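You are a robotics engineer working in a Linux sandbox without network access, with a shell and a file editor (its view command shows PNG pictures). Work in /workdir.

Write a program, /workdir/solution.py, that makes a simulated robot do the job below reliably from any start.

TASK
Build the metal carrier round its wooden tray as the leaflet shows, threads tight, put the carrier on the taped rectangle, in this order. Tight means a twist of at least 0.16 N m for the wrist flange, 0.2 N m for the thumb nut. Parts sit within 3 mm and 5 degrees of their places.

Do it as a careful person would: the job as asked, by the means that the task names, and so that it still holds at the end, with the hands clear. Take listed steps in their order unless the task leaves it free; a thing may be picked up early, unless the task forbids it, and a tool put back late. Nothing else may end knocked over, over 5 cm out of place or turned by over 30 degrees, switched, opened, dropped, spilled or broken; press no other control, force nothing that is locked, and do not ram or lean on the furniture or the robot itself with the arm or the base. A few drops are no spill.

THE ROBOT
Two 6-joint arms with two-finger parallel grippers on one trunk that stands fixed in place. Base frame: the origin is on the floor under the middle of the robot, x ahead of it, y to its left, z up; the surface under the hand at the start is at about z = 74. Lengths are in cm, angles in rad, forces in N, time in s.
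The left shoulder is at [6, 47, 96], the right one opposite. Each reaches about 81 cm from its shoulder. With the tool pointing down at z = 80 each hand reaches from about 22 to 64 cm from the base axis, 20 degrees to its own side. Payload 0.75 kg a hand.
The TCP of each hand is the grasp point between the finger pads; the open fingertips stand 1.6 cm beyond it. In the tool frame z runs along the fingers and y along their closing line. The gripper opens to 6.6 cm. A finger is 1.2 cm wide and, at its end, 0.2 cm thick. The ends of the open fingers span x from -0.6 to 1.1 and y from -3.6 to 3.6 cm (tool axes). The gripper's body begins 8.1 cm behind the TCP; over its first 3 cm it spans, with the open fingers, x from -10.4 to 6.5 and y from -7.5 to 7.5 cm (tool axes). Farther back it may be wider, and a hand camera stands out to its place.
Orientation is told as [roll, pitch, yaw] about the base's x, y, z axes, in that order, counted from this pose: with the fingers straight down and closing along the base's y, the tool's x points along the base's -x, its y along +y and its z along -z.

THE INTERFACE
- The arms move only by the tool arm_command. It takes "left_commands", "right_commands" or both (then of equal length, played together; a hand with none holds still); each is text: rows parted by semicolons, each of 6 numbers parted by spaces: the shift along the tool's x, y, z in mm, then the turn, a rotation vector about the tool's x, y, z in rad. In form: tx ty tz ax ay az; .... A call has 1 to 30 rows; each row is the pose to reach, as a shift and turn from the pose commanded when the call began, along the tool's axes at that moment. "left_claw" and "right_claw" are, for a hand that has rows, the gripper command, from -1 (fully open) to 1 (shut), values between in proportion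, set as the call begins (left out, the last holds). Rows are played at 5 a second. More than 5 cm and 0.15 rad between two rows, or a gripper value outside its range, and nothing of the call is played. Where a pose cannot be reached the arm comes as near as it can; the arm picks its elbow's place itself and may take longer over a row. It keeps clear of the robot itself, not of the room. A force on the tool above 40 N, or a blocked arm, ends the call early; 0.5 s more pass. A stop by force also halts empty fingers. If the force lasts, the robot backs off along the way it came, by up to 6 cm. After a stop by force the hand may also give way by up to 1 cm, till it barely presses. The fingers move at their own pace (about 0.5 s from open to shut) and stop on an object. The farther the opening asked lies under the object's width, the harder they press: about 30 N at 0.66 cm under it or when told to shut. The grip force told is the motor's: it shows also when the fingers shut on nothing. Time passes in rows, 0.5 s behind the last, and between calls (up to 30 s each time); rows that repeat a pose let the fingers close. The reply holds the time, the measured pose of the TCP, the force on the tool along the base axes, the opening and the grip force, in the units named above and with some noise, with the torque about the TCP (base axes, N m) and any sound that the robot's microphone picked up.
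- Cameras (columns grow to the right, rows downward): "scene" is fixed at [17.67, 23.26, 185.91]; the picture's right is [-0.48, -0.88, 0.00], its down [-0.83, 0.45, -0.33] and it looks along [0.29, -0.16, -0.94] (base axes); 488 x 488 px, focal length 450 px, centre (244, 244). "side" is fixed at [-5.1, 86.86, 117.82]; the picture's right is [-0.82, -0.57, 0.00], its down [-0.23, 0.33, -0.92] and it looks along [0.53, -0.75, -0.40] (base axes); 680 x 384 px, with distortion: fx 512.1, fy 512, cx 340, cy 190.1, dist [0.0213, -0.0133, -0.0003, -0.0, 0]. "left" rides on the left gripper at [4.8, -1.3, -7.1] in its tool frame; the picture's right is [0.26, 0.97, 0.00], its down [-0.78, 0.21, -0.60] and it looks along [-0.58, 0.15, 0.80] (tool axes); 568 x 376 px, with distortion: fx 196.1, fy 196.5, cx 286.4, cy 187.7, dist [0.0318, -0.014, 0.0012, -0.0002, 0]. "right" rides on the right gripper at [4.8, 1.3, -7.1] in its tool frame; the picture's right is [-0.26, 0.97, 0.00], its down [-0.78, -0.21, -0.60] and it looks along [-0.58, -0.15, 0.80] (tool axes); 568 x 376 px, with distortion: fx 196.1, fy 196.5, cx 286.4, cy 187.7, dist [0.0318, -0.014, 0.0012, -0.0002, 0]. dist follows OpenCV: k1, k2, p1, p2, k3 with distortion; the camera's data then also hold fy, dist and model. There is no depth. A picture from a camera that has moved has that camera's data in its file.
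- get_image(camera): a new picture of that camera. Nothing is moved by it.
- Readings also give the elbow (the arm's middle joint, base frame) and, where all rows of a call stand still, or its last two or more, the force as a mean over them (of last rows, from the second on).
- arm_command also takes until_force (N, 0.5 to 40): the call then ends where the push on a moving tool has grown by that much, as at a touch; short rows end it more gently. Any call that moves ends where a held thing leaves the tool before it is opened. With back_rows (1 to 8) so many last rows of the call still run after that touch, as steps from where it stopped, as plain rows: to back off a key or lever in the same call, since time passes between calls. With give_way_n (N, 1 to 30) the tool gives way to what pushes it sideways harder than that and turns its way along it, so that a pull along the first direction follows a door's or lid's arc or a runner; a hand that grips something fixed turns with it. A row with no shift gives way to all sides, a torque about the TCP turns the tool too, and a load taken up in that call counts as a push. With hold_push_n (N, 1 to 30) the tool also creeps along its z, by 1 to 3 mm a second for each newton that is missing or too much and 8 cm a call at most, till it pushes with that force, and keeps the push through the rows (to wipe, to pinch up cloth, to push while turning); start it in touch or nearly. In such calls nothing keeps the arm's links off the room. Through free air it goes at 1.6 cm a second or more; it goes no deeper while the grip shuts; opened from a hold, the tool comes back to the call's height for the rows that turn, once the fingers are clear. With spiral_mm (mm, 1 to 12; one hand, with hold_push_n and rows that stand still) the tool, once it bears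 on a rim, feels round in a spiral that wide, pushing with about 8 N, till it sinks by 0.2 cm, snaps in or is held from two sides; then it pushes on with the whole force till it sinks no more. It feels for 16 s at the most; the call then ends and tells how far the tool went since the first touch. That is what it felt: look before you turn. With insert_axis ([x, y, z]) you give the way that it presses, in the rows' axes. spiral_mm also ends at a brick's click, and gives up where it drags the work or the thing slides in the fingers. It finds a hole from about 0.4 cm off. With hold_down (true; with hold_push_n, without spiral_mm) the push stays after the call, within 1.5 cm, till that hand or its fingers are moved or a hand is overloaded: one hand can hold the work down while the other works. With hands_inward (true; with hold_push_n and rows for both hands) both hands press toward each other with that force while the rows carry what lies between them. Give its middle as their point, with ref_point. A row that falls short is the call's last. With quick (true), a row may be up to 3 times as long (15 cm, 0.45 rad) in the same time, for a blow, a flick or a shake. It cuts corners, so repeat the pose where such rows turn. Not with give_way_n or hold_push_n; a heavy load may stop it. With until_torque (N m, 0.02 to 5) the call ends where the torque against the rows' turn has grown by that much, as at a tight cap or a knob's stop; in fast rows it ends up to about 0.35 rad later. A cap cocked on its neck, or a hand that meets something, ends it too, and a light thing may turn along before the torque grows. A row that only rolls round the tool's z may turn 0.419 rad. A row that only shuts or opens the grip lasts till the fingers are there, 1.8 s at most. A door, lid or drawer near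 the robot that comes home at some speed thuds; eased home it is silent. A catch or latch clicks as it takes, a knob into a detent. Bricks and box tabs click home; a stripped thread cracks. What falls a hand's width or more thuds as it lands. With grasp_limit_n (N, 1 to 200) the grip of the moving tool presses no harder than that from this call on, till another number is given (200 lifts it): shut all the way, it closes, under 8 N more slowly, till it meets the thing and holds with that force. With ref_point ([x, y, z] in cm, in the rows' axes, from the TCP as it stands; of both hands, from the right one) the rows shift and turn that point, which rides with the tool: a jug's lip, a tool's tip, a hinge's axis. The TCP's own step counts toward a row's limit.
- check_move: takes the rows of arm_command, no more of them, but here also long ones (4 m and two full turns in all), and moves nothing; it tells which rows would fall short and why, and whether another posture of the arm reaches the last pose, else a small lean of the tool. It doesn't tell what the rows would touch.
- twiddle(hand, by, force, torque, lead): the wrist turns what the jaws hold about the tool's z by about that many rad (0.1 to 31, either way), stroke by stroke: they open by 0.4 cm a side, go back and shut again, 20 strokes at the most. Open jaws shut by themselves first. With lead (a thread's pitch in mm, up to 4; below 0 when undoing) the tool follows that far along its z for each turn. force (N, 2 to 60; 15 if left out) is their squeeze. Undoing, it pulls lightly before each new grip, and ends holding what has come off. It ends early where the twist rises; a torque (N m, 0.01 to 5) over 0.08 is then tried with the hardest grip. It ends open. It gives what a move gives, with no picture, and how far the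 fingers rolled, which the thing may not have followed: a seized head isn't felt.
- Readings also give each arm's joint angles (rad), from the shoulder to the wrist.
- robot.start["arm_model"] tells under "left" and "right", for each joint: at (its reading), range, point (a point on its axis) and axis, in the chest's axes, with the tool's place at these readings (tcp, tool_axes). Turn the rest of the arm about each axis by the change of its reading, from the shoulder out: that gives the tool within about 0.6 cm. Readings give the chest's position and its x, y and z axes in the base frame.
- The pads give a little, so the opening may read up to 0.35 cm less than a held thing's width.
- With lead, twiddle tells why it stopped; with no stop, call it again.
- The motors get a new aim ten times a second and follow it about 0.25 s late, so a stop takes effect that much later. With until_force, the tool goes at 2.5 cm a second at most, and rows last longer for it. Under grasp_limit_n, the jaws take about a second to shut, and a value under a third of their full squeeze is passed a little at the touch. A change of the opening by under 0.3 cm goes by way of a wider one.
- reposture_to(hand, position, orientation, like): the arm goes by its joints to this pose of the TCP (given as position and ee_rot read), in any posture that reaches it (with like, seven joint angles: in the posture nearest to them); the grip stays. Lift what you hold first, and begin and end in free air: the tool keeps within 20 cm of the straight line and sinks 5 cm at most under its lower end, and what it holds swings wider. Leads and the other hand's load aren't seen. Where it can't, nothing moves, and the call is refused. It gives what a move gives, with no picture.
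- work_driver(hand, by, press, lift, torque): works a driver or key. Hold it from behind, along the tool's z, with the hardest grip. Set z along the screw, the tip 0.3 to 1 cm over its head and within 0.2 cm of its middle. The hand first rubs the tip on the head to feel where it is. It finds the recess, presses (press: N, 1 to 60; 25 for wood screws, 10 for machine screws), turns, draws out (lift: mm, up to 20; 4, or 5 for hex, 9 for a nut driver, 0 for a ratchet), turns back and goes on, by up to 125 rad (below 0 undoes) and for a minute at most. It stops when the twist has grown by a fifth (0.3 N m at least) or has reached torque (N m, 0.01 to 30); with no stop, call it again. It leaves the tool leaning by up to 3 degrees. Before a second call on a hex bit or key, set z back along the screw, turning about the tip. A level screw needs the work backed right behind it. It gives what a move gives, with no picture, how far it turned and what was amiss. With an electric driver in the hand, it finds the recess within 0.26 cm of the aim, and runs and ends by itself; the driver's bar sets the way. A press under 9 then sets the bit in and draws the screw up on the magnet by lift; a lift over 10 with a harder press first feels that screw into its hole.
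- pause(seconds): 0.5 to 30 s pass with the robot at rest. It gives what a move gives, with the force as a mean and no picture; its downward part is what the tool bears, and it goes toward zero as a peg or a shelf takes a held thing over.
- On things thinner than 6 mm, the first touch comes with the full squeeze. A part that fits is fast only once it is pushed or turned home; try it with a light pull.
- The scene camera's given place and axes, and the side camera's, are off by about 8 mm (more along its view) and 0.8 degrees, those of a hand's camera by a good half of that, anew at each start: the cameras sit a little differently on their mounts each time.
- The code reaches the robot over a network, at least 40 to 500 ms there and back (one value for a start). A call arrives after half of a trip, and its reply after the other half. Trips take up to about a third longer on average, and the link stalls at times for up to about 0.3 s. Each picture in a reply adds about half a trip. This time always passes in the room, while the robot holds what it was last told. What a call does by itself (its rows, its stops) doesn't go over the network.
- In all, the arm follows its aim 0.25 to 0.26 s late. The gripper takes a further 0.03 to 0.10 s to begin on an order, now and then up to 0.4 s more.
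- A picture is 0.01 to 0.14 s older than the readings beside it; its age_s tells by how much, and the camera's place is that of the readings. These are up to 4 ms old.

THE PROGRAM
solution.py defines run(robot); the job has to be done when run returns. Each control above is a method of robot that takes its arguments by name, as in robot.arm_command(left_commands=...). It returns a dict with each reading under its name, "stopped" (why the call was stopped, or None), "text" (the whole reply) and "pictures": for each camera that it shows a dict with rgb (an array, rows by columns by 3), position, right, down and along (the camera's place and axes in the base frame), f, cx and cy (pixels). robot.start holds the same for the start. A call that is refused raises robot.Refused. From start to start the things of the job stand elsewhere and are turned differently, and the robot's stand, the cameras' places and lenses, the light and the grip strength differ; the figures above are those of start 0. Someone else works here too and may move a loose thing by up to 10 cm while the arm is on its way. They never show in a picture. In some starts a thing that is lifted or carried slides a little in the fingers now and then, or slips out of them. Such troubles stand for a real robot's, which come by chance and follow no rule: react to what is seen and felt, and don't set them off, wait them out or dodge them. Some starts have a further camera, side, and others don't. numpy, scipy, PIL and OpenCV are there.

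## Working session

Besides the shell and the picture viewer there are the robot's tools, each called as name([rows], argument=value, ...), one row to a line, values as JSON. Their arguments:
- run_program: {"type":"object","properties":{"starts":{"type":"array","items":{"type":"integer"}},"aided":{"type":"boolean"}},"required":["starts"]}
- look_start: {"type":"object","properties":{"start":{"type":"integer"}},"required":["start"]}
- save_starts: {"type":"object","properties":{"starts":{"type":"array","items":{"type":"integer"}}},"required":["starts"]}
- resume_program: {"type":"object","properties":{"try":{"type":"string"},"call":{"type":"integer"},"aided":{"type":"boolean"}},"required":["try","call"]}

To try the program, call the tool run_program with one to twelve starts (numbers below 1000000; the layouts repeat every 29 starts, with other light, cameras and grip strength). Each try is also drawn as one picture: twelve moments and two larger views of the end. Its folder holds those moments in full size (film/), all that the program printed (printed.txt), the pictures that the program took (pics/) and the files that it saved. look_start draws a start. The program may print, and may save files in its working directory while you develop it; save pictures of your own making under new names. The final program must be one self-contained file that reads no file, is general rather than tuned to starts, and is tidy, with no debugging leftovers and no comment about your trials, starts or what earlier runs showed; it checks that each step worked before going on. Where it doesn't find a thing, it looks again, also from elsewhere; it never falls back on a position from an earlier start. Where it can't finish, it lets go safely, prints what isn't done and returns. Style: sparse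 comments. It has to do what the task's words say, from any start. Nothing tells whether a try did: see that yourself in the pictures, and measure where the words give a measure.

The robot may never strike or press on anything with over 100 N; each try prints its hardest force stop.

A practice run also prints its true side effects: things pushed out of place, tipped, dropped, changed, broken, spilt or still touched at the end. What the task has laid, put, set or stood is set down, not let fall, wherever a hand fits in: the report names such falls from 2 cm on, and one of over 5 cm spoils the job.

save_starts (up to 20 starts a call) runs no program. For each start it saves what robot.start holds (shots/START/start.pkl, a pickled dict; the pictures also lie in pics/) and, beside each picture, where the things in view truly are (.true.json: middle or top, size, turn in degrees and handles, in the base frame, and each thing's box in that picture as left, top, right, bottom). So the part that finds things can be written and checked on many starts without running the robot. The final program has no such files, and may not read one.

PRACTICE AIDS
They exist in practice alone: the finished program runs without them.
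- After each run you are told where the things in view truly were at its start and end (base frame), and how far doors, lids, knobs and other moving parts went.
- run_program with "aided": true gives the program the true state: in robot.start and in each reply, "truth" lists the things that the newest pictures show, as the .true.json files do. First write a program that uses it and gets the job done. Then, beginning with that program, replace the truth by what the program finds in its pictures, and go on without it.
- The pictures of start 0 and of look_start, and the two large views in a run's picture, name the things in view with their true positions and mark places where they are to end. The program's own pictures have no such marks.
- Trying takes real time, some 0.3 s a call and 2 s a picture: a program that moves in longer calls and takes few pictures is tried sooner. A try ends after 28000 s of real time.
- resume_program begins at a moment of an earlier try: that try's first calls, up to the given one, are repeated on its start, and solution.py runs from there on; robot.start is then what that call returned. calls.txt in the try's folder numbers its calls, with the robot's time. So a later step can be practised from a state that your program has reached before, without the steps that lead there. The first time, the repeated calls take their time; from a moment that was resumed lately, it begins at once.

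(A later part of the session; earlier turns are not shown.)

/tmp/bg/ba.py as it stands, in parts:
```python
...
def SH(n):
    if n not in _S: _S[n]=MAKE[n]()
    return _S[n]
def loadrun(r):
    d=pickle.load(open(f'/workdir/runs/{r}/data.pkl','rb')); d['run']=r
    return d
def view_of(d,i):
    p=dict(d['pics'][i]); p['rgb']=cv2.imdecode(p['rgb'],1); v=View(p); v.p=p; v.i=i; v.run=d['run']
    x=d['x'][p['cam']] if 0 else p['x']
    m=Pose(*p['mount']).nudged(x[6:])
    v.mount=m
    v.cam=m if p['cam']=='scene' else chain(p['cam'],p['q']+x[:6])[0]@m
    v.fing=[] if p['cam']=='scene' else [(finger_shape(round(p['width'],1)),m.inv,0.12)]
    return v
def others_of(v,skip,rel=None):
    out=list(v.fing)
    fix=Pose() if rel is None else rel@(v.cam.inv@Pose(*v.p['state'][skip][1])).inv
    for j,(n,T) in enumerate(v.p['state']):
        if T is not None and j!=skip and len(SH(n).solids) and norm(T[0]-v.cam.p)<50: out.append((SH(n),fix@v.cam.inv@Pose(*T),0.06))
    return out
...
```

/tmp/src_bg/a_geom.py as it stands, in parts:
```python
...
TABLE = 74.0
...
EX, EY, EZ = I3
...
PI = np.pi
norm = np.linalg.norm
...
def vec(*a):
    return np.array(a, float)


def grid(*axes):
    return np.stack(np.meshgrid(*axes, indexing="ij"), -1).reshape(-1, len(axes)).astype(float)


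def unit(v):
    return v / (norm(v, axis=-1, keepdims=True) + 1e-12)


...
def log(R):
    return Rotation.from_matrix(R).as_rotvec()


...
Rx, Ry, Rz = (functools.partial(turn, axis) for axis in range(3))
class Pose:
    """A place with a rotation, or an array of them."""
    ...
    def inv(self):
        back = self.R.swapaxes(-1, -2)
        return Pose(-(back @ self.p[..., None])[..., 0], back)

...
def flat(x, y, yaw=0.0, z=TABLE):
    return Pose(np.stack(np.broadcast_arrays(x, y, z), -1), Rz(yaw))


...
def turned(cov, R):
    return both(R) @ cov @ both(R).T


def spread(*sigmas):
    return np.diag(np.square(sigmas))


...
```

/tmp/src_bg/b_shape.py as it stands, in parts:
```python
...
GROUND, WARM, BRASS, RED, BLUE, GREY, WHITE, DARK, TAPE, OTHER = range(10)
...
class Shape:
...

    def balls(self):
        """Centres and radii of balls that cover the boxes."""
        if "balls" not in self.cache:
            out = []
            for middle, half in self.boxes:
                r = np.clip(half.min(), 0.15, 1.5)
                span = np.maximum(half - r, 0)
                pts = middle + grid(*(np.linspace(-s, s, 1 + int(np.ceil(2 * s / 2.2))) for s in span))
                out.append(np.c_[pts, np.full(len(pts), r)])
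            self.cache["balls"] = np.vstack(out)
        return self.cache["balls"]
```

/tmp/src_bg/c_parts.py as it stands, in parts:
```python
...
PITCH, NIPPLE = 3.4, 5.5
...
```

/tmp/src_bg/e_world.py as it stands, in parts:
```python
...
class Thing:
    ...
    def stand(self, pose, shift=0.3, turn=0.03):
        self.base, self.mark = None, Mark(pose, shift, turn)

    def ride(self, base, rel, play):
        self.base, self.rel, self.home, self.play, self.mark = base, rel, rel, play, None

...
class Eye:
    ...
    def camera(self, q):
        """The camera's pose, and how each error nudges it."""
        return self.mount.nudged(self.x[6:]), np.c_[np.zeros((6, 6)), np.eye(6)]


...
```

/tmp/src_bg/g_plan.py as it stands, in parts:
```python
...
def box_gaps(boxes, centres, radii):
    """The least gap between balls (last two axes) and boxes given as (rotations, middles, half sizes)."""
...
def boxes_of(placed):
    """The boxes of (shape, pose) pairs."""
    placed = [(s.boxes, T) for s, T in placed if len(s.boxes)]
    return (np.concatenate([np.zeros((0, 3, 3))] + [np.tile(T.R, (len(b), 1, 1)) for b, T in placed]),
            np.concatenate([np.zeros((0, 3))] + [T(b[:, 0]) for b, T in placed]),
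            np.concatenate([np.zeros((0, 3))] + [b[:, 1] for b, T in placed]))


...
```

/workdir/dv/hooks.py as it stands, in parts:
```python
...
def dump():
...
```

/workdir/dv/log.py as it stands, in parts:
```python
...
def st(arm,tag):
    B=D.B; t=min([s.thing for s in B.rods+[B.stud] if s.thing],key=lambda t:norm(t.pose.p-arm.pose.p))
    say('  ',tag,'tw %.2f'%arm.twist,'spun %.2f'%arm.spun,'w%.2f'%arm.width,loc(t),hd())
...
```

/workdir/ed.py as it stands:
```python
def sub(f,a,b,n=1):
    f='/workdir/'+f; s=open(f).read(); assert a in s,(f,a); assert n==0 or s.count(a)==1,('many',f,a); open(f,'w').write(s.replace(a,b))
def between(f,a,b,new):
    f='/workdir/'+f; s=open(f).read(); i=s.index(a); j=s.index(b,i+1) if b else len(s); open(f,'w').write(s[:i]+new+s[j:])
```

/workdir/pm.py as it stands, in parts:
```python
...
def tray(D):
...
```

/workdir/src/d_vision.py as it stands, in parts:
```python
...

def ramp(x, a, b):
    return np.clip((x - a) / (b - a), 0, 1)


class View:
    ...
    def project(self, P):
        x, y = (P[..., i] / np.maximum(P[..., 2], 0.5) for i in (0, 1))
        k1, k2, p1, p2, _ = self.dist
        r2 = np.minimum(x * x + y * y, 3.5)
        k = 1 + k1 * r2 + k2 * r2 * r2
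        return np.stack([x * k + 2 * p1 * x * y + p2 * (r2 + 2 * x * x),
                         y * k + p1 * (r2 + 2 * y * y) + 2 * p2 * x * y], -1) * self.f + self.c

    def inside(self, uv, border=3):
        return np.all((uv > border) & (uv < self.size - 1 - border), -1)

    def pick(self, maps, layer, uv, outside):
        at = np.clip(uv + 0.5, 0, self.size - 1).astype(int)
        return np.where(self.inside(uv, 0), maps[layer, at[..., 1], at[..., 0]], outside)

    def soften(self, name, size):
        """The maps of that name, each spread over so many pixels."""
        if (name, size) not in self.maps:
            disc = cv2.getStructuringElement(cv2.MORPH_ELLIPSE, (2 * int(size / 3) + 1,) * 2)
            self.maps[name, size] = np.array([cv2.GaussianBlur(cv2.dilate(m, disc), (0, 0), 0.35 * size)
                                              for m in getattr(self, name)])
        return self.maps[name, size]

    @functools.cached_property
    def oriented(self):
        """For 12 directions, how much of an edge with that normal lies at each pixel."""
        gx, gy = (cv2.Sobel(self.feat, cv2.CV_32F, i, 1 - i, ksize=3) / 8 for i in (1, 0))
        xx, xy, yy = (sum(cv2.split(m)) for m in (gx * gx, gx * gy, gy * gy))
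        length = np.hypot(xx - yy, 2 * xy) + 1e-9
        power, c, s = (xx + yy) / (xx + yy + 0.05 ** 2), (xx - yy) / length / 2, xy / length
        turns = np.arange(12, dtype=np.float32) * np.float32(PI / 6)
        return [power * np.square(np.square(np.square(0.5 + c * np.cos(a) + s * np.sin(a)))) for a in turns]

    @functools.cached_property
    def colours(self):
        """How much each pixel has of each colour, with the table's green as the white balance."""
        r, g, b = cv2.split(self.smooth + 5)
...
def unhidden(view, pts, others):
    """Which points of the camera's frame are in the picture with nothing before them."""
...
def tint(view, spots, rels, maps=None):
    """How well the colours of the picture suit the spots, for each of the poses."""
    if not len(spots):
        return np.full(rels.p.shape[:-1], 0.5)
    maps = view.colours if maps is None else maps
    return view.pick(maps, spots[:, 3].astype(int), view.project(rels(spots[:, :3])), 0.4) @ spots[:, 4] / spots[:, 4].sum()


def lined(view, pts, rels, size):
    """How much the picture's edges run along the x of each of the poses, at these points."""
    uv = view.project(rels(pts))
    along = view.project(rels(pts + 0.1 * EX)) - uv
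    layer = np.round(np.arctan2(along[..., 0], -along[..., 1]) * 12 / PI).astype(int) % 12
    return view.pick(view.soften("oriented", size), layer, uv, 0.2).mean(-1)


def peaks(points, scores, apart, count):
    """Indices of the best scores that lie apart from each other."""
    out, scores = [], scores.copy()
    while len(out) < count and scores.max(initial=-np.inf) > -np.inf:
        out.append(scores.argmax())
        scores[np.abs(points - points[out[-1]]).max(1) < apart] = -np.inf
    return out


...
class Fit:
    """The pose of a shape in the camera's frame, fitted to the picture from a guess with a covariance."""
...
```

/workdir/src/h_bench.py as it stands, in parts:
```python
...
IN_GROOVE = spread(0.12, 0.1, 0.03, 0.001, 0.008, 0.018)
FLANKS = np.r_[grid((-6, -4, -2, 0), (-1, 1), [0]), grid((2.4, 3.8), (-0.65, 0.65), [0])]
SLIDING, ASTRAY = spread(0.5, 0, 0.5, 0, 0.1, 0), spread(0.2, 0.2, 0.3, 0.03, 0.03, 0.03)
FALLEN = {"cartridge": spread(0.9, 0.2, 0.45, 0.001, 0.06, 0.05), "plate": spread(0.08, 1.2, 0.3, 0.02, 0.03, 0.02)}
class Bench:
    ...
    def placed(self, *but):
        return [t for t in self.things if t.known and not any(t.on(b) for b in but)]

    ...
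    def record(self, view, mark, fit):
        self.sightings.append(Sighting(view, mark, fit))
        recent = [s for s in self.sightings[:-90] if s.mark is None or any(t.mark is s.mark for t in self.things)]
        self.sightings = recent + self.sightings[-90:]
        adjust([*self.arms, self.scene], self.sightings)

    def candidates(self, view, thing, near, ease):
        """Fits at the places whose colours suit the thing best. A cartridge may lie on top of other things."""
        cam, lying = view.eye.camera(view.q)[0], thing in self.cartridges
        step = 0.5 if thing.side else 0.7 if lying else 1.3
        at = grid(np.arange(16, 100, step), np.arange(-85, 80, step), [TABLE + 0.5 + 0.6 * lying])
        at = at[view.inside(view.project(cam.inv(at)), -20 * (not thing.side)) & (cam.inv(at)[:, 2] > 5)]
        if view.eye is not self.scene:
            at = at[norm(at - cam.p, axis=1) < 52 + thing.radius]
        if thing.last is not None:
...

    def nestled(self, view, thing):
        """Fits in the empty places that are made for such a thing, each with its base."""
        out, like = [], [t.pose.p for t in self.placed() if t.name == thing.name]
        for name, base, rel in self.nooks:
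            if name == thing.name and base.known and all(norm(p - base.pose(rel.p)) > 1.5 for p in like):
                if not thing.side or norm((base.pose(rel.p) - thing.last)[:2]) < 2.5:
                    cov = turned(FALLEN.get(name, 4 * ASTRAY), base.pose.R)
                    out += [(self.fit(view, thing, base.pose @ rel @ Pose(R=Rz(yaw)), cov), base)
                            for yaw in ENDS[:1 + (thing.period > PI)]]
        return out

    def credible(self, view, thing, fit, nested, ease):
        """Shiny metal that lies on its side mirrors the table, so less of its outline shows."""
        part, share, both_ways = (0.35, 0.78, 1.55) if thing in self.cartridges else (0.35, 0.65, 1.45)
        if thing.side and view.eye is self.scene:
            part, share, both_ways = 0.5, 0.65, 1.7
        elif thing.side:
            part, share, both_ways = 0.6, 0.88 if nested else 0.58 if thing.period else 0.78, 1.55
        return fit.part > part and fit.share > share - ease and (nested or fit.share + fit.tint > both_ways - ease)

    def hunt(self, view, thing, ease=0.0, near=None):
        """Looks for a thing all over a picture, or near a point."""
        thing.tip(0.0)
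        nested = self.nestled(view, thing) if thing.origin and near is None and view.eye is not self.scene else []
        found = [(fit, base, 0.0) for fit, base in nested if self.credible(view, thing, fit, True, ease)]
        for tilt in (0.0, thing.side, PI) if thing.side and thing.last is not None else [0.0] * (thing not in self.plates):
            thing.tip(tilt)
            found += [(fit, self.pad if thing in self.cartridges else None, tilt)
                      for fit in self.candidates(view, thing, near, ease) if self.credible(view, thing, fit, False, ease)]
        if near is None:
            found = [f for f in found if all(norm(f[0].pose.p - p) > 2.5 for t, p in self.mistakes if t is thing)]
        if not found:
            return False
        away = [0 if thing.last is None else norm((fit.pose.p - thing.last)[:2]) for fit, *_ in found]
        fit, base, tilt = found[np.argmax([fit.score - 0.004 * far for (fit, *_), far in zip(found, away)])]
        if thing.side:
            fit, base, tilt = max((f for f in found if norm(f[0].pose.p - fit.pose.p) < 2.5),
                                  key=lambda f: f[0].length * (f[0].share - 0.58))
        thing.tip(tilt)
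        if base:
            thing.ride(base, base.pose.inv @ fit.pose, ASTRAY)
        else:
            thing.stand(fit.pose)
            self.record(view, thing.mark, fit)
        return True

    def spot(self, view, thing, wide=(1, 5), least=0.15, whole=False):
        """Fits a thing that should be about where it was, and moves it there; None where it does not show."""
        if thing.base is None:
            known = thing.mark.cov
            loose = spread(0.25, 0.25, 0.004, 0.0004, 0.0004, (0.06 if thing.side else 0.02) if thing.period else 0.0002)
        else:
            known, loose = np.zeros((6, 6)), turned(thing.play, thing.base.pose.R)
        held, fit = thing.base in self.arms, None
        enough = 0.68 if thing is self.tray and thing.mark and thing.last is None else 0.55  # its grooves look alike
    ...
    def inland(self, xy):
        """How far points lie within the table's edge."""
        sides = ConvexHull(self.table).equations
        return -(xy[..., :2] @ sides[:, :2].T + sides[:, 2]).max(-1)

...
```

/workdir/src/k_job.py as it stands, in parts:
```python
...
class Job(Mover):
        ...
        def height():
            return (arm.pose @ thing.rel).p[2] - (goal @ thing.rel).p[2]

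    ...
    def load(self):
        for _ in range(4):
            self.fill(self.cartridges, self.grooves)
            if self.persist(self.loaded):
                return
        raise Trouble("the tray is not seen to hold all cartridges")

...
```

```bash
cd /workdir && cat > q7.py <<'E'
from ba import *
import glob
S=np.linspace(-6.4,6.2,43); V=np.linspace(-1.3,1.3,15)
def strip(v,rel):
    ax=rel.R[:,0]; r=np.interp(S,[-6.25,.72,1.6,3.04,4.3,5.5,6.8],[1.04,.93,.7,.68,.6,.47,.05])
    c=rel.p+S[:,None]*ax; side=unit(np.cross(ax,c))
    P=c[:,None]+side[:,None]*(r[:,None]*V)[...,None]
    uv=v.project(P).astype(np.float32)
    return cv2.remap(v.smooth,uv,None,cv2.INTER_LINEAR),P
rs=np.random.default_rng(0); pos=[]; neg=[]
for r in sorted(glob.glob('runs/019_*'))+sorted(glob.glob('runs/018_*')):
    d=loadrun(r[5:]); idx=[i for i,p in enumerate(d['pics']) if p['cam']!='scene' and p['truth']]
    np_=nn=0
    for i in rs.permutation(idx)[:70]:
        p=d['pics'][i]; st=p['state']; v=None
        tru=np.array([t['centre'] for t in p['truth'] if 'cartridge' in t['name']]).reshape(-1,3)
        if not len(tru): continue
        v=view_of(d,i); cands=[]
        for j,(n,T) in enumerate(st):
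            if T is None: continue
            T=Pose(*T)
            if n=='cartridge' and norm(tru-T.p,axis=1).min()<1: cands.append((1,j,T))
            if n=='tray':
                for k in range(5):
                    G=T@Pose((0,PITCH*(k-2)+rs.choice([0,1.7]),1.35),Rz(PI*rs.integers(2)))
                    if len(tru)==5 and norm(tru-G.p,axis=1).min()>3.0: cands.append((0,j,G))
            if n=='rack' and rs.uniform()<.5: cands.append((0,j,T@Pose((rs.choice([-3.7,3.7]),0,2.5),Rz(PI/2+PI*rs.integers(2)))))
        for k in rs.permutation(len(cands))[:3]:
            lab_,j,T=cands[k]; rel=v.cam.inv@T
            if not 13<norm(rel.p)<40 or (np_ if lab_ else nn)>=12: continue
            oth=others_of(v,j)
            f=Fit(v,SH('cartridge'),rel,turned(spread(.5,.3,.3,.001,.03,.03),rel.R),oth)
            if f.part>.45 and f.share>.7:
                im,P=strip(v,f.rel); vis=unhidden(v,P.reshape(-1,3),oth).reshape(P.shape[:2])
                r_,g,b=cv2.split(v.smooth+5); u,w,l=np.log(r_/g),np.log(b/g),(r_+g+b)/3
                gr=(u+w<-.28)&(abs(u-w)<.36)&(g>55); wb=(np.median(u[gr])+.25,np.median(w[gr])+.18,np.median(l[gr])) if gr.sum()>2000 else (0,0,105)
                (pos if lab_ else neg).append(dict(im=im,vis=vis,wb=wb,sh=f.share,ti=f.tint,dist=norm(rel.p),id=(r[5:],i),on=st[j][0],P=T.p))
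                np_+=lab_; nn+=1-lab_
pickle.dump((pos,neg),open('q7.pkl','wb')); print(len(pos),len(neg))
def sheet(L):
    L=[L[i] for i in rs.permutation(len(L))[:72]]; ims=[np.pad((x['im']*x['vis'][...,None]).clip(0,255).astype(np.uint8),((1,1),(1,1),(0,0))) for x in L]
    ims+=[ims[0]*0]*(72-len(ims))
    return np.vstack([np.hstack(ims[k:k+24]) for k in range(0,72,24)])
cv2.imwrite('v/a.png',cv2.resize(np.vstack([sheet(pos),sheet(neg)])[...,::-1],None,fx=4,fy=3.5,interpolation=cv2.INTER_LINEAR))
E
time python q7.py
```

```text
273 147
real	1m32.874s
user	1m31.132s
sys	0m1.566s
```

View /workdir/v/a.png

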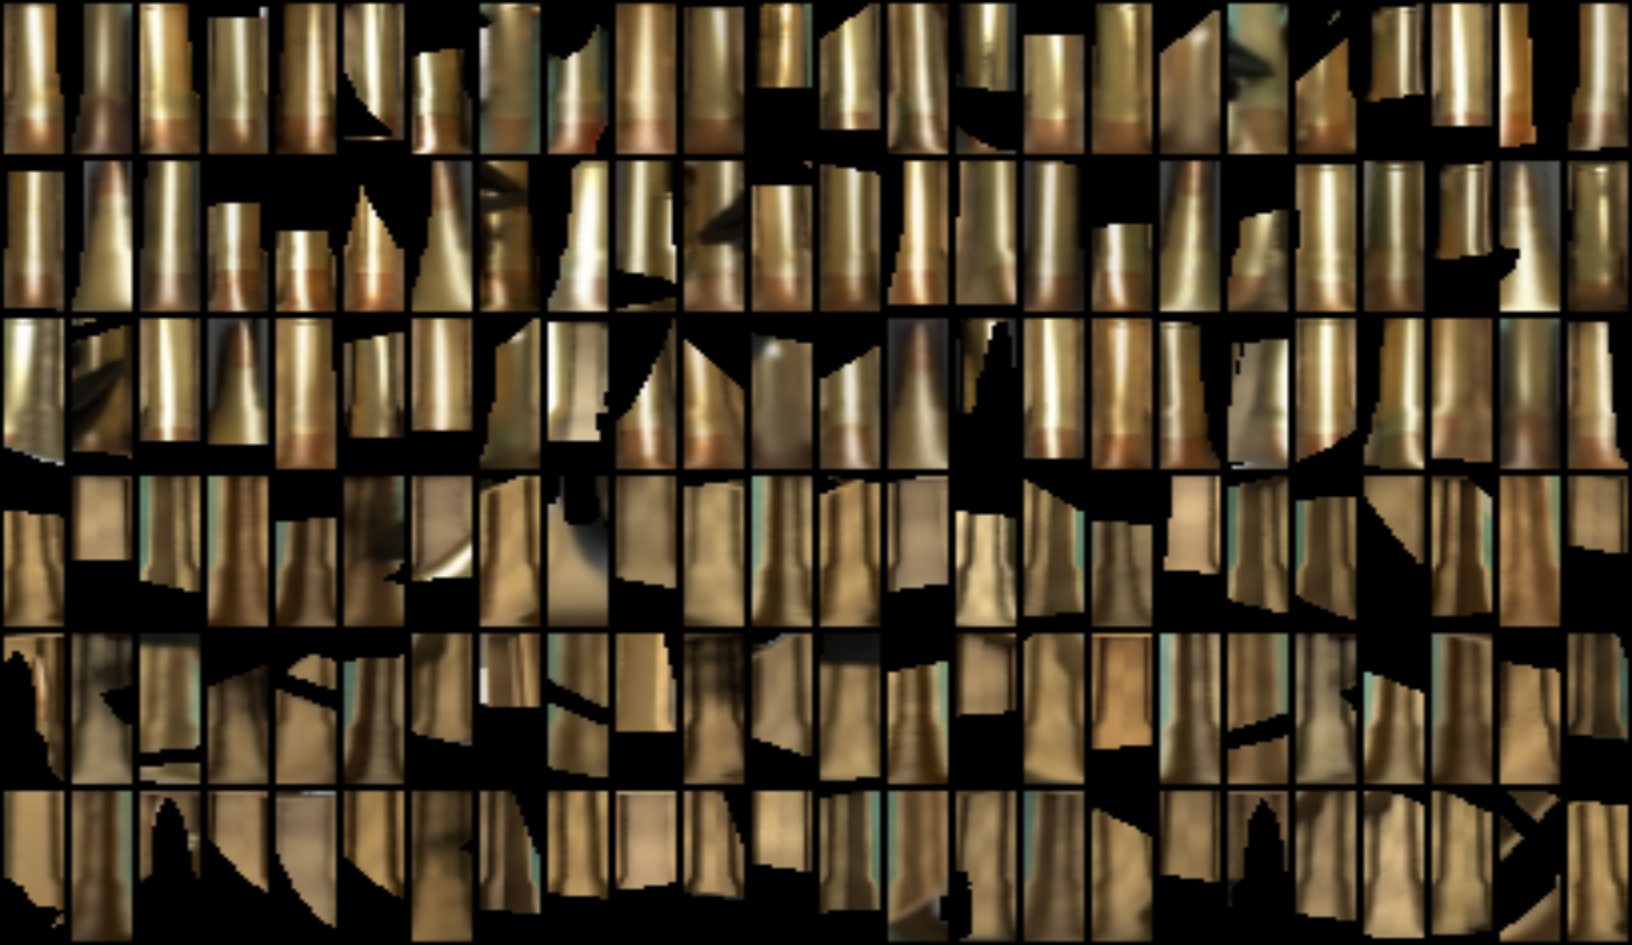

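```bash
cd /workdir && cat > q8.py <<'E'
import pickle,numpy as np
pos,neg=pickle.load(open('q7.pkl','rb'))
S=np.linspace(-6.4,6.2,43); V=np.linspace(-1.3,1.3,15)
def feat(x):
    im=x['im']+5; u=np.log(im[...,0]/im[...,1]); w=np.log(im[...,2]/im[...,1]); vis=x['vis']
    tip=((S>3.5)&(S<5.5))[:,None]&(abs(V)<.65); case=((S>-2)&(S<2.6))[:,None]&(abs(V)<.65)
    if (vis&tip).sum()<.5*tip.sum() or (vis&case).sum()<.3*case.sum(): return None
    h=u+.25*w
    return u[tip&vis].mean()-u[case&vis].mean(), h[tip&vis].mean()-h[case&vis].mean(), h[tip&vis].mean()-x['wb'][0]-.25*x['wb'][1],h[case&vis].mean()-x['wb'][0]-.25*x['wb'][1],x['dist']
np.set_printoptions(precision=3,suppress=True,linewidth=200)
for n,L in(('pos',pos),('neg',neg)):
    F=np.array([f for f in map(feat,L) if f]); print(n,len(F),len(L)); print(np.percentile(F,[0,2,5,10,15,25,50,75,90,95,98,100],axis=0).T)
E
python q8.py
```

```text
pos 217 273
[[-0.077 -0.023  0.004  0.024  0.058  0.088  0.127  0.162  0.193  0.214  0.236  0.246]
 [-0.057 -0.013 -0.001  0.037  0.056  0.093  0.122  0.15   0.179  0.196  0.207  0.219]
 [-0.035  0.003  0.024  0.073  0.101  0.126  0.159  0.187  0.211  0.222  0.236  0.252]
 [-0.06  -0.025 -0.017 -0.002  0.005  0.013  0.03   0.049  0.078  0.091  0.101  0.114]
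 [13.233 13.795 14.913 19.542 22.134 24.936 27.242 31.893 35.469 37.718 39.018 39.852]]
neg 89 147
[[-0.161 -0.129 -0.037 -0.022 -0.018 -0.008  0.     0.012  0.025  0.06   0.076  0.093]
 [-0.114 -0.081 -0.038 -0.018 -0.01  -0.006  0.001  0.006  0.016  0.03   0.045  0.071]
 [-0.005  0.007  0.058  0.069  0.077  0.086  0.101  0.118  0.136  0.142  0.155  0.195]
 [ 0.013  0.058  0.065  0.073  0.077  0.085  0.101  0.114  0.136  0.152  0.174  0.176]
 [13.937 17.718 20.    21.4   24.765 26.996 29.765 33.921 36.41  38.124 39.018 39.573]]
```

```bash
cd /workdir && cp -r src src_019 && cat > p_.py <<'E'
from ed import *
sub('src/b_shape.py','''    def balls(self):''','''    def top(self, pose, xy, below):
        """The height of the shape over points of the table, leaving out what begins above a height."""
        n = self.solids[..., :3] @ pose.R.T
        up = np.where(np.abs(n[..., 2:]) < 1e-6, 1e-6, n[..., 2:])
        z = -(n[..., :2] @ (xy - pose.p[:2]).T + self.solids[..., 3:]) / up + pose.p[2]
        high, low = np.where(up > 0, z, np.inf).min(1), np.where(up < 0, z, -np.inf).max(1)
        return np.where(low < np.minimum(high, below), high, TABLE).max(0)

    def balls(self):''')
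sub('src/d_vision.py','''    @functools.cached_property
    def colours(self):''','''    @functools.cached_property
    def redness(self):
        return np.log(self.smooth + 5)[None] @ vec(1, -1.25, 0.25)

    @functools.cached_property
    def colours(self):''')
sub('src/d_vision.py','''def peaks(points''','''def coppery(view, rels):
    """How much redder than its case the bullet of a cartridge is at each of the poses; wood is of one hue."""
    bullet, case = (view.pick(view.redness, 0, view.project(rels(pts)), np.nan) for pts in (BULLET, CASE))
    return np.nan_to_num(bullet.mean(-1) - case.mean(-1))


def peaks(points''')
sub('src/d_vision.py','''def ramp(x''','''BULLET, CASE = grid((3.7, 4.4, 5.1), (-0.2, 0.2), [0]), grid((-1.5, 0.3, 2.2), (-0.35, 0.35), [0])
FLANKS = np.r_[grid((-6, -4, -2, 0), (-1, 1), [0]), grid((2.4, 3.8), (-0.65, 0.65), [0])]


def ramp(x''')
sub('src/d_vision.py','''def lined(view, pts, rels, size):
    """How much the picture's edges run along the x of each of the poses, at these points."""
    uv = view.project(rels(pts))
    along = view.project(rels(pts + 0.1 * EX)) - uv''','''def lined(view, rels, size):
    """How much the picture's edges run along the flanks of a cartridge at each of the poses."""
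    uv = view.project(rels(FLANKS))
    along = view.project(rels(FLANKS + 0.1 * EX)) - uv''')
sub('src/h_bench.py','''FLANKS = np.r_[grid((-6, -4, -2, 0), (-1, 1), [0]), grid((2.4, 3.8), (-0.65, 0.65), [0])]
''','')
between('src/h_bench.py','    def candidates(self','    def nestled(','''    def places(self, view, thing, near, step):
        """Points of the table at which the picture may show a thing, and half the pixels that lie between them."""
        cam = view.eye.camera(view.q)[0]
        at = grid(np.arange(16, 100, step), np.arange(-85, 80, step), [TABLE + 0.5])
        at = at[view.inside(view.project(cam.inv(at)), -20 * (not thing.side)) & (cam.inv(at)[:, 2] > 5)]
        if view.eye is not self.scene:
            at = at[norm(at - cam.p, axis=1) < 52 + thing.radius]
        if thing.last is not None:
            at = at[self.inland(at) > -1.5]
        if near is not None:
            at = at[norm((at - near)[:, :2], axis=1) < 7]
        return at, len(at) and max(1, round(0.5 * step * view.f[0] / np.median(norm(at - cam.p, axis=1))))

    def candidates(self, view, thing, near):
        """Fits at the free places of the table whose colours suit the thing best."""
        back, step = view.eye.camera(view.q)[0].inv, 0.5 if thing.side else 1.3
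        at, size = self.places(view, thing, near, step)
        if size:
            at = at[box_gaps(boxes_of((t.shape, t.pose) for t in self.placed(thing)), at[:, None], 0) > 0.4] - 0.5 * EZ
        if not len(at):
            return []
        yaws = np.arange(0, max(thing.period, 0.1) - 0.01, PI / (6 if thing.side else 18))
        maps = view.soften("colours", size)
        scores = np.array([tint(view, thing.shape.spots, back @ Pose(at, Rz(yaw)), maps) for yaw in yaws]).ravel()
        tried = np.c_[np.tile(at[:, :2], (len(yaws), 1)), np.repeat(yaws, len(at))]
        best = np.argsort(-scores)[:3000]
        best = best[scores[best] > 0.55]
        best = best[peaks(tried[best] * (1, 1, 8 * (not thing.side)), scores[best], 3.0, 5 if near is None else 3)]
        cov = spread(0.8 * step, 0.8 * step, 0.01, 0.001, 0.001, (0.2 if thing.side else 0.08) if thing.period else 0.001)
        return [self.fit(view, thing, flat(*tried[i]) @ Pose(R=Rz(yaw)), cov, True) for i in best
                for yaw in (yaws if thing.side else [0])]

    def resting(self, thing):
        """A function that lays a cartridge, at rows of x, y and yaw, on what is there."""
        corner, cell = vec(10, -95), 0.25
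        xy = corner + cell * grid(range(400), range(760))
        relief = np.full(len(xy), TABLE)
        for t in self.placed(thing, *self.arms):
            over = norm(xy - t.pose.p[:2], axis=1) < t.radius * bool(len(t.shape.solids))
            if over.any():
                relief[over] = np.maximum(relief[over], t.shape.top(t.pose, xy[over], TABLE + 3.5))
        off = np.square(cell * grid(range(-4, 5), range(-4, 5))).sum(1).reshape(9, 9)
        levels = np.array([grey_dilation(relief.reshape(400, 760), footprint=off < r * r, structure=np.sqrt(abs(r * r - off)))
                           for r in (1.0, 0.6)])
        along, pitches = vec(-6.3, -4.6, -2.9, -1.2, 0.5, 2.2, 3.6, 5), np.linspace(-0.24, 0.24, 13)

        def lay(rows):
            cells = (rows[:, None, :2] + along[:, None] * Rz(rows[:, 2])[:, None, :2, 0] - corner) / cell + 0.5
            heights = levels[(along > 1) * 1, *np.clip(cells, 0, (399, 759)).astype(int).transpose(2, 0, 1)]
            centres = (heights[:, None] + pitches[:, None] * (along + 1.2)).max(2)
            pitch = pitches[centres.argmin(1)]
            return Pose(np.c_[rows[:, :2], centres.min(1) - 1.2 * pitch], Rz(rows[:, 2]) @ Ry(pitch))
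        return lay

    def strays(self, view, thing, near):
        """Fits of a cartridge that may lie on the table or on top of other things."""
        def promise(poses):
            return (tint(view, thing.shape.spots, back @ poses, maps) + lined(view, back @ poses, size + 1)
                    + 0.6 * ramp(coppery(view, back @ poses), 0, 0.1) - 9 * self.doubles(view, thing, poses))

        back, lay = view.eye.camera(view.q)[0].inv, self.resting(thing)
        at, size = self.places(view, thing, near, 0.7)
        if not size:
            return []
        maps = view.soften("colours", size)
        at = at[view.pick(maps, BRASS, view.project(back(at[:, None] + vec(0.5, 1.7, 2.9)[:, None] * EZ)), 1).max(1) > 0.5]
        rows = np.c_[np.repeat(at[:, :2], 48, 0), np.tile(np.arange(48) * PI / 24, len(at))]
        rows = rows[tint(view, thing.shape.spots, back @ (poses := lay(rows)), maps) * (poses.p[:, 2] < TABLE + 4) > 0.5]
        if not len(rows):
            return []
        fits = []
        for row in rows[peaks(rows * (1, 1, 8), promise(lay(rows)), 2.0, 12 if near is None else 6)]:
            poses = lay(row + grid(*np.outer((0.5, 0.5, 0.08), np.linspace(-1, 1, 5))))
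            pose = poses[np.argmax(promise(poses))]
            fits.append(self.fit(view, thing, pose, turned(spread(0.7, 0.25, 0.3, 0.001, 0.04, 0.04), pose.R)))
        return fits

    def doubles(self, view, thing, poses):
        """Whether the bullet of a cartridge at these poses would show where that of a known one does."""
        eye, out = view.eye.camera(view.q)[0].p, np.zeros(poses.p.shape[:-1], bool)
        rays = poses(4.4 * EX) - eye
        for pose in [t.pose for t in self.placed(thing) if t.name == thing.name]:
            off = eye + rays * (pose.p[2] - eye[2]) / rays[..., 2:] - pose(4.4 * EX)
            out |= (np.abs(off @ Rz(pose.yaw)[:, :2]) < (2.5, 0.9)).all(-1) & (poses.R[..., 0] @ pose.R[:, 0] > 0.9)
        return out

''')
between('src/h_bench.py','    def credible(self','    def spot(self','''    def credible(self, view, thing, fit, nested, ease):
        """Shiny metal that lies on its side mirrors the table, so less of its outline shows."""
        part, share, both_ways = 0.35, 0.65, 1.45
        if thing in self.cartridges:
            if coppery(view, fit.rel) < 0.06 - 0.1 * ease or self.doubles(view, thing, fit.pose):
                return False
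            part, share, both_ways = 0.5, 0.72, 1.4
        elif thing.side and view.eye is self.scene:
            part, share, both_ways = 0.5, 0.65, 1.7
        elif thing.side:
            part, share, both_ways = 0.6, 0.88 if nested else 0.58 if thing.period else 0.78, 1.55
        return fit.part > part and fit.share > share - ease and (nested or fit.share + fit.tint > both_ways - ease)

    def hunt(self, view, thing, ease=0.0, near=None):
        """Looks for a thing all over a picture, or near a point."""
        thing.tip(0.0)
        nested = self.nestled(view, thing) if thing.origin and near is None and view.eye is not self.scene else []
        found = [(fit, base, 0.0) for fit, base in nested if self.credible(view, thing, fit, True, ease)]
        if thing in self.cartridges:
            found += [(fit, self.tray if np.abs(self.tray.pose.inv(fit.pose.p)).max() < 9 else self.pad, 0.0)
                      for fit in self.strays(view, thing, near) if self.credible(view, thing, fit, False, ease)]
        elif thing not in self.plates:
            for tilt in (0.0, thing.side, PI) if thing.side and thing.last is not None else [0.0]:
                thing.tip(tilt)
                found += [(fit, None, tilt) for fit in self.candidates(view, thing, near)
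                          if self.credible(view, thing, fit, False, ease)]
        if near is None:
            found = [f for f in found if all(norm(f[0].pose.p - p) > 2.5 for t, p in self.mistakes if t is thing)]
        if not found:
            return False
        away = [0 if thing.last is None else norm((fit.pose.p - thing.last)[:2]) for fit, *_ in found]
        fit, base, tilt = found[np.argmax([fit.score - 0.004 * far for (fit, *_), far in zip(found, away)])]
        if thing.side:
            fit, base, tilt = max((f for f in found if norm(f[0].pose.p - fit.pose.p) < 2.5),
                                  key=lambda f: f[0].length * (f[0].share - 0.58))
        thing.tip(tilt)
        if base:
            thing.ride(base, base.pose.inv @ fit.pose, ASTRAY)
        else:
            thing.stand(fit.pose)
            self.record(view, thing.mark, fit)
        return True

''')
E
python p_.py; sed -n 1,60p src/a_geom.py; grep -n "def flat" -A5 src/*.py; grep -n "def turned" -A4 src/*.py; cat dev.py; cat dv/log.py | cut -c1-220
```

```text
"""Builds the cartridge carrier as its leaflet shows and puts it on the taped rectangle."""
import contextlib
import copy
import functools
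import itertools

import cv2
import numpy as np
from scipy.optimize import linear_sum_assignment
from scipy.sparse.csgraph import dijkstra
from scipy.spatial import ConvexHull
from scipy.spatial.transform import Rotation

TABLE = 74.0
I3 = np.eye(3)
EX, EY, EZ = I3
DOWN = np.diag([-1.0, 1.0, -1.0])
PI = np.pi
norm = np.linalg.norm
rng = np.random.default_rng(0)


class Trouble(Exception):
    """A step did not work out."""


class Lost(Trouble):
    """There is no use in trying again."""


class Unseen(Trouble):
    def __init__(self, thing):
        super().__init__(f"the {thing.name} is not where it should be")
        self.thing = thing


# ---------------------------------------------------------------- geometry

def vec(*a):
    return np.array(a, float)


def grid(*axes):
    return np.stack(np.meshgrid(*axes, indexing="ij"), -1).reshape(-1, len(axes)).astype(float)


def unit(v):
    return v / (norm(v, axis=-1, keepdims=True) + 1e-12)


def wrap(a, period=2 * PI):
    return (a + period / 2) % period - period / 2


CROSS = np.array([np.cross(e, I3).T for e in I3])


def skew(v):
    return (v @ CROSS.reshape(3, 9)).reshape(v.shape + (3,))

src/a_geom.py:120:def flat(x, y, yaw=0.0, z=TABLE):
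src/a_geom.py-121-    return Pose(np.stack(np.broadcast_arrays(x, y, z), -1), Rz(yaw))
src/a_geom.py-122-
src/a_geom.py-123-
src/a_geom.py-124-def both(R):
src/a_geom.py-125-    """The rotation R for shifts and turns together."""
src/a_geom.py:136:def turned(cov, R):
src/a_geom.py-137-    return both(R) @ cov @ both(R).T
src/a_geom.py-138-
src/a_geom.py-139-
src/a_geom.py-140-def spread(*sigmas):
import pickle,json,sys,glob,time
for _f in sorted(glob.glob('/workdir/src/[a-k]_*.py')): exec(compile(open(_f).read(),_f,'exec'))
from mont import mont,lab
np.set_printoptions(precision=3,suppress=True,linewidth=200)
def draw(view,items,s=3,crop=None,others=(),col=(0,0,255),gam=1):
    im=cv2.resize(view.rgb[:,:,::-1],None,fx=s,fy=s,interpolation=cv2.INTER_CUBIC); allv=[np.zeros((0,2))]
    if gam!=1: im=(255*(im/255.)**gam).astype(np.uint8)
    for sh,rel in items:
        E=visible(view,sh,rel,[(a,b,-0.02) for a,b in items if b is not rel]+list(others),px=3)
        uv=(view.project(rel(E[:,:3]))+.5)*s-.5; allv.append(uv)
        for u in uv: cv2.circle(im,(int(u[0]*8),int(u[1]*8)),5,col,-1,cv2.LINE_AA,3)
    if isinstance(crop,str):
        uv=np.vstack(allv); a=np.maximum(uv.min(0)-10*s,0).astype(int); b=(uv.max(0)+10*s).astype(int); im=im[a[1]:b[1],a[0]:b[0]]
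    elif crop: im=im[crop[1]*s:crop[3]*s,crop[0]*s:crop[2]*s]
    return np.ascontiguousarray(im)
def rectify(view,rel,xr,yr,z,ppc=40,axes=(0,1,2),grid=True):
    xs=np.arange(xr[0],xr[1],1/ppc); ys=np.arange(yr[1],yr[0],-1/ppc)
    P=np.zeros((len(ys),len(xs),3)); P[...,axes[0]]=xs; P[...,axes[1]]=ys[:,None]; P[...,axes[2]]=z
    uv=view.project(P@rel.R.T+rel.p).astype(np.float32)
    im=cv2.remap(np.ascontiguousarray(view.rgb[:,:,::-1]),uv[...,0],uv[...,1],cv2.INTER_CUBIC)
    if grid:
      for x in range(int(np.ceil(xr[0])),int(xr[1])+1):
        u=int(round((x-xr[0])*ppc)); cv2.putText(im,str(x),(u-6,12),0,.4,(0,255,255),1)
        for y in range(int(np.ceil(yr[0])),int(yr[1])+1):
            v=int(round((yr[1]-y)*ppc)); cv2.drawMarker(im,(u,v),(255,0,255),0,5)
      for y in range(int(np.ceil(yr[0])),int(yr[1])+1): cv2.putText(im,str(y),(0,int((yr[1]-y)*ppc)+4),0,.4,(0,255,255),1)
    return im
def tpose(t):
    T=flat(*t.get('centre',t.get('top'))[:2],np.radians(t['yaw']))
    return T@Pose((0,.7,0)) if t['name']=='carrier' else T
def start(s): return pickle.load(open(f'/workdir/shots/{s}/start.pkl','rb'))
# ---- event log and snapshots
def loc(thing):
    """truth of the thing nearest to the belief, in the true carrier's frame"""
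    key={'tray':'tray','plate':'plate','head':'head'}.get(thing.name,thing.name)
    L=tr(key); C=tr('carrier')
    if not L: return 'T?'
    ref=thing.pose.p if thing.known else thing.last
    t=min(L,key=lambda t:norm(np.array(t.get('centre',t.get('top')))-ref)); c=np.array(t.get('centre',t.get('top')))
    if not C: return 'T%s y%s t%s'%(c,t.get('yaw'),t.get('tilt'))
    C=C[0]; F=flat(*C['centre'][:2],np.radians(C['yaw']))@Pose((0,.7,0))
    return 'T%s y%.0f t%s'%(np.round(F.inv(c),2),(t.get('yaw',0)-C['yaw']+180)%360-180,t.get('tilt'))
def mm(m): return '[%s|%s]'%(' '.join('%.2f'%v for v in m[:3]),' '.join('%.1f'%v for v in np.degrees(m[3:])))
def ff(a): return 'w%.2f F%s'%(a.width,np.round(a.reply[a.name+'_force']))
@wrapm(Hands,'take')
def _(f,B,arm,thing,grip,*a,**k):
    say('* take',arm.name,thing.name,fmt(thing.pose),'lean%.0f skew%.0f cost%.1f'%(np.degrees(np.arcsin(grip.held.R[2,0])),np.degrees(grip.skew),grip.cost))
    r=f(B,arm,thing,grip,*a,**k); say('  taken',ff(arm),'inhand',mm(thing.rel.minus(grip.held.inv)) if thing.period and thing.name!='cartridge' else np.round(thing.rel(grip.held(grip.pad))-grip.pad,2),loc(thing)); return
@wrapm(Hands,'set_down')
def _(f,B,arm,target,*a,**k):
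    t=B.holding(arm); r=f(B,arm,target,*a,**k); say('* set_down',t.name,fmt(target),'->',fmt(t.pose)); return r
@wrapm(Mover,'drag')
def _(f,B,path,*a,**k):
    s=B.carrier.pose; r=f(B,path,*a,**k); say('* drag',fmt(s),'for',fmt(path[-1]),'->',fmt(B.carrier.pose),[(t['centre'],t['yaw']) for t in tr('carrier')]); return r
@wrapm(Job,'sight')
def _(f,B,arm,thing,seat):
    r=f(B,arm,thing,seat); say('  sight',thing.name,mm(seat.miss(thing)),ff(arm),loc(thing)); return r
@wrapm(Job,'align')
def _(f,B,arm,thing,seat):
    r=f(B,arm,thing,seat); say('  aligned',mm(seat.miss(thing))); return r
@wrapm(Job,'lower')
def _(f,B,arm,thing,seat,goal):
    say('  dipped',mm(seat.miss(thing)),ff(arm),loc(thing)); n=D.n; r=f(B,arm,thing,seat,goal); say('  lower',r,'calls',D.n-n,mm(seat.miss(thing)),ff(arm),loc(thing)); return r
@wrapm(Job,'feel')
def _(f,B,arm,thing,seat):
    a=seat.miss(thing); f(B,arm,thing,seat); say('  feel',mm(a),'->',mm(seat.miss(thing)),ff(arm))
@wrapm(Job,'watch')
def _(f,B,arm,thing):
    f(B,arm,thing); o=B.other(arm); d=o.pose(o.mount.p)-thing.pose.p; say('  watch',len(B.witness),'dist %.0f'%norm(d),np.round(unit(d)@thing.pose.R,2))
@wrapm(Job,'install')
def _(f,B,things,seat,*a):
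    r=f(B,things,seat,*a); say('* installed',seat.thing.name,mm(seat.miss(seat.thing)),loc(seat.thing)); return r
@wrapm(Job,'recover')
def _(f,B,trouble):
    tb=traceback.extract_tb(trouble.__traceback__)
    say('* TROUBLE',trouble,'<'.join(x.name for x in tb[::-1] if x.name not in('_','<lambda>'))[:90]); snap(B); return f(B,trouble)
@wrapm(Arm,'settle')
def _(f,a,goal,*x,**k):
    n=D.n; r=f(a,goal,*x,**k); say('   settle',r,D.n-n,mm(a.pose.minus(goal))); return r
class Pk(pickle.Pickler):
    def persistent_id(s,o):
        if isinstance(o,Proxy): return 'robot'
        if isinstance(o,type) and globals().get(o.__name__) is o and o.__module__==__name__: return o.__name__
def snap(B):
    for a in B.arms: a.reply={k:v for k,v in a.reply.items() if k not in('pictures','arm_model')}
    with open('snap%04d.pkl'%D.n,'wb') as f: Pk(f).dump(B)
def unsnap(path,robot):
    class Un(pickle.Unpickler):
        def persistent_load(s,p): return robot if p=='robot' else globals()[p]
    B=Un(open(path,'rb')).load(); D.B=B; D.n=int(path[-8:-4])
    for a in B.arms: a.__dict__.setdefault('load',0.0)
    N=Job(robot) if 0 else None
    return B
def reseat(B):
    """new Seat objects for an old snapshot"""
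    N=copy.copy(B); init=Mover.__init__; Mover.__init__=lambda s,r:None; Job.__init__(N,None); Mover.__init__=init; N.builder=B.builder
    al=lambda J:[J.tray_seat,*J.grooves,*J.slots,J.head_seat,*J.rods,J.stud,*J.nipples]
    for a,b in zip(al(B),al(N)): b.thing=a.thing
    D.B=N; return N
def which(robot):
    import glob
    for f in glob.glob('/workdir/shots/*/pics/000_scene.json'):
        import json
        if norm(np.array(json.load(open(f))['position'])-robot.start['pictures']['scene']['position'])<.02: return int(f.split('/')[3])
def play_steps(B,first=0,last=99):
    for i,(name,step) in enumerate(B.steps()):
        if first<=i<=last:
            say('* STEP',i,name); i and snap(B); step()
def hd():
    h=tr('head'); return 'H%.1f t%s'%(h[0]['centre'][2]-74,h[0]['tilt']) if h else ''
def st(arm,tag):
    B=D.B; t=min([s.thing for s in B.rods+[B.stud] if s.thing],key=lambda t:norm(t.pose.p-arm.pose.p))
    say('  ',tag,'tw %.2f'%arm.twist,'spun %.2f'%arm.spun,'w%.2f'%arm.width,loc(t),hd())
@wrapm(Arm,'roll')
def _(f,a,angle,*x,**k):
    r=f(a,angle,*x,**k)
    if angle>-1: st(a,'roll %.2f %s'%(angle,'' if r else 'STOP'))
    return r
@wrapm(Job,'wrench')
def _(f,B,seat):
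    r=f(B,seat); say('* wrench',seat.thing.name,'%.2f %s'%r,loc(seat.thing),hd()); return r
@wrapm(Job,'screw')
def _(f,B,seat,*a):
    r=f(B,seat,*a); say('* screwed',seat.thing.name,a,mm(seat.miss(seat.thing)),loc(seat.thing),hd()); return r
@wrapm(Job,'click')
def _(f,B,arm,seat):
    t=B.holding(arm); r=f(B,arm,seat); say('* click',r,ff(arm),loc(t)); return r
@wrapm(Job,'loaded')
def _(f,B):
    n=len(D.pics); r=f(B); say('* loaded',r,len(D.pics)-n,[loc(s.thing) for s in B.grooves if s.thing]); return r
```

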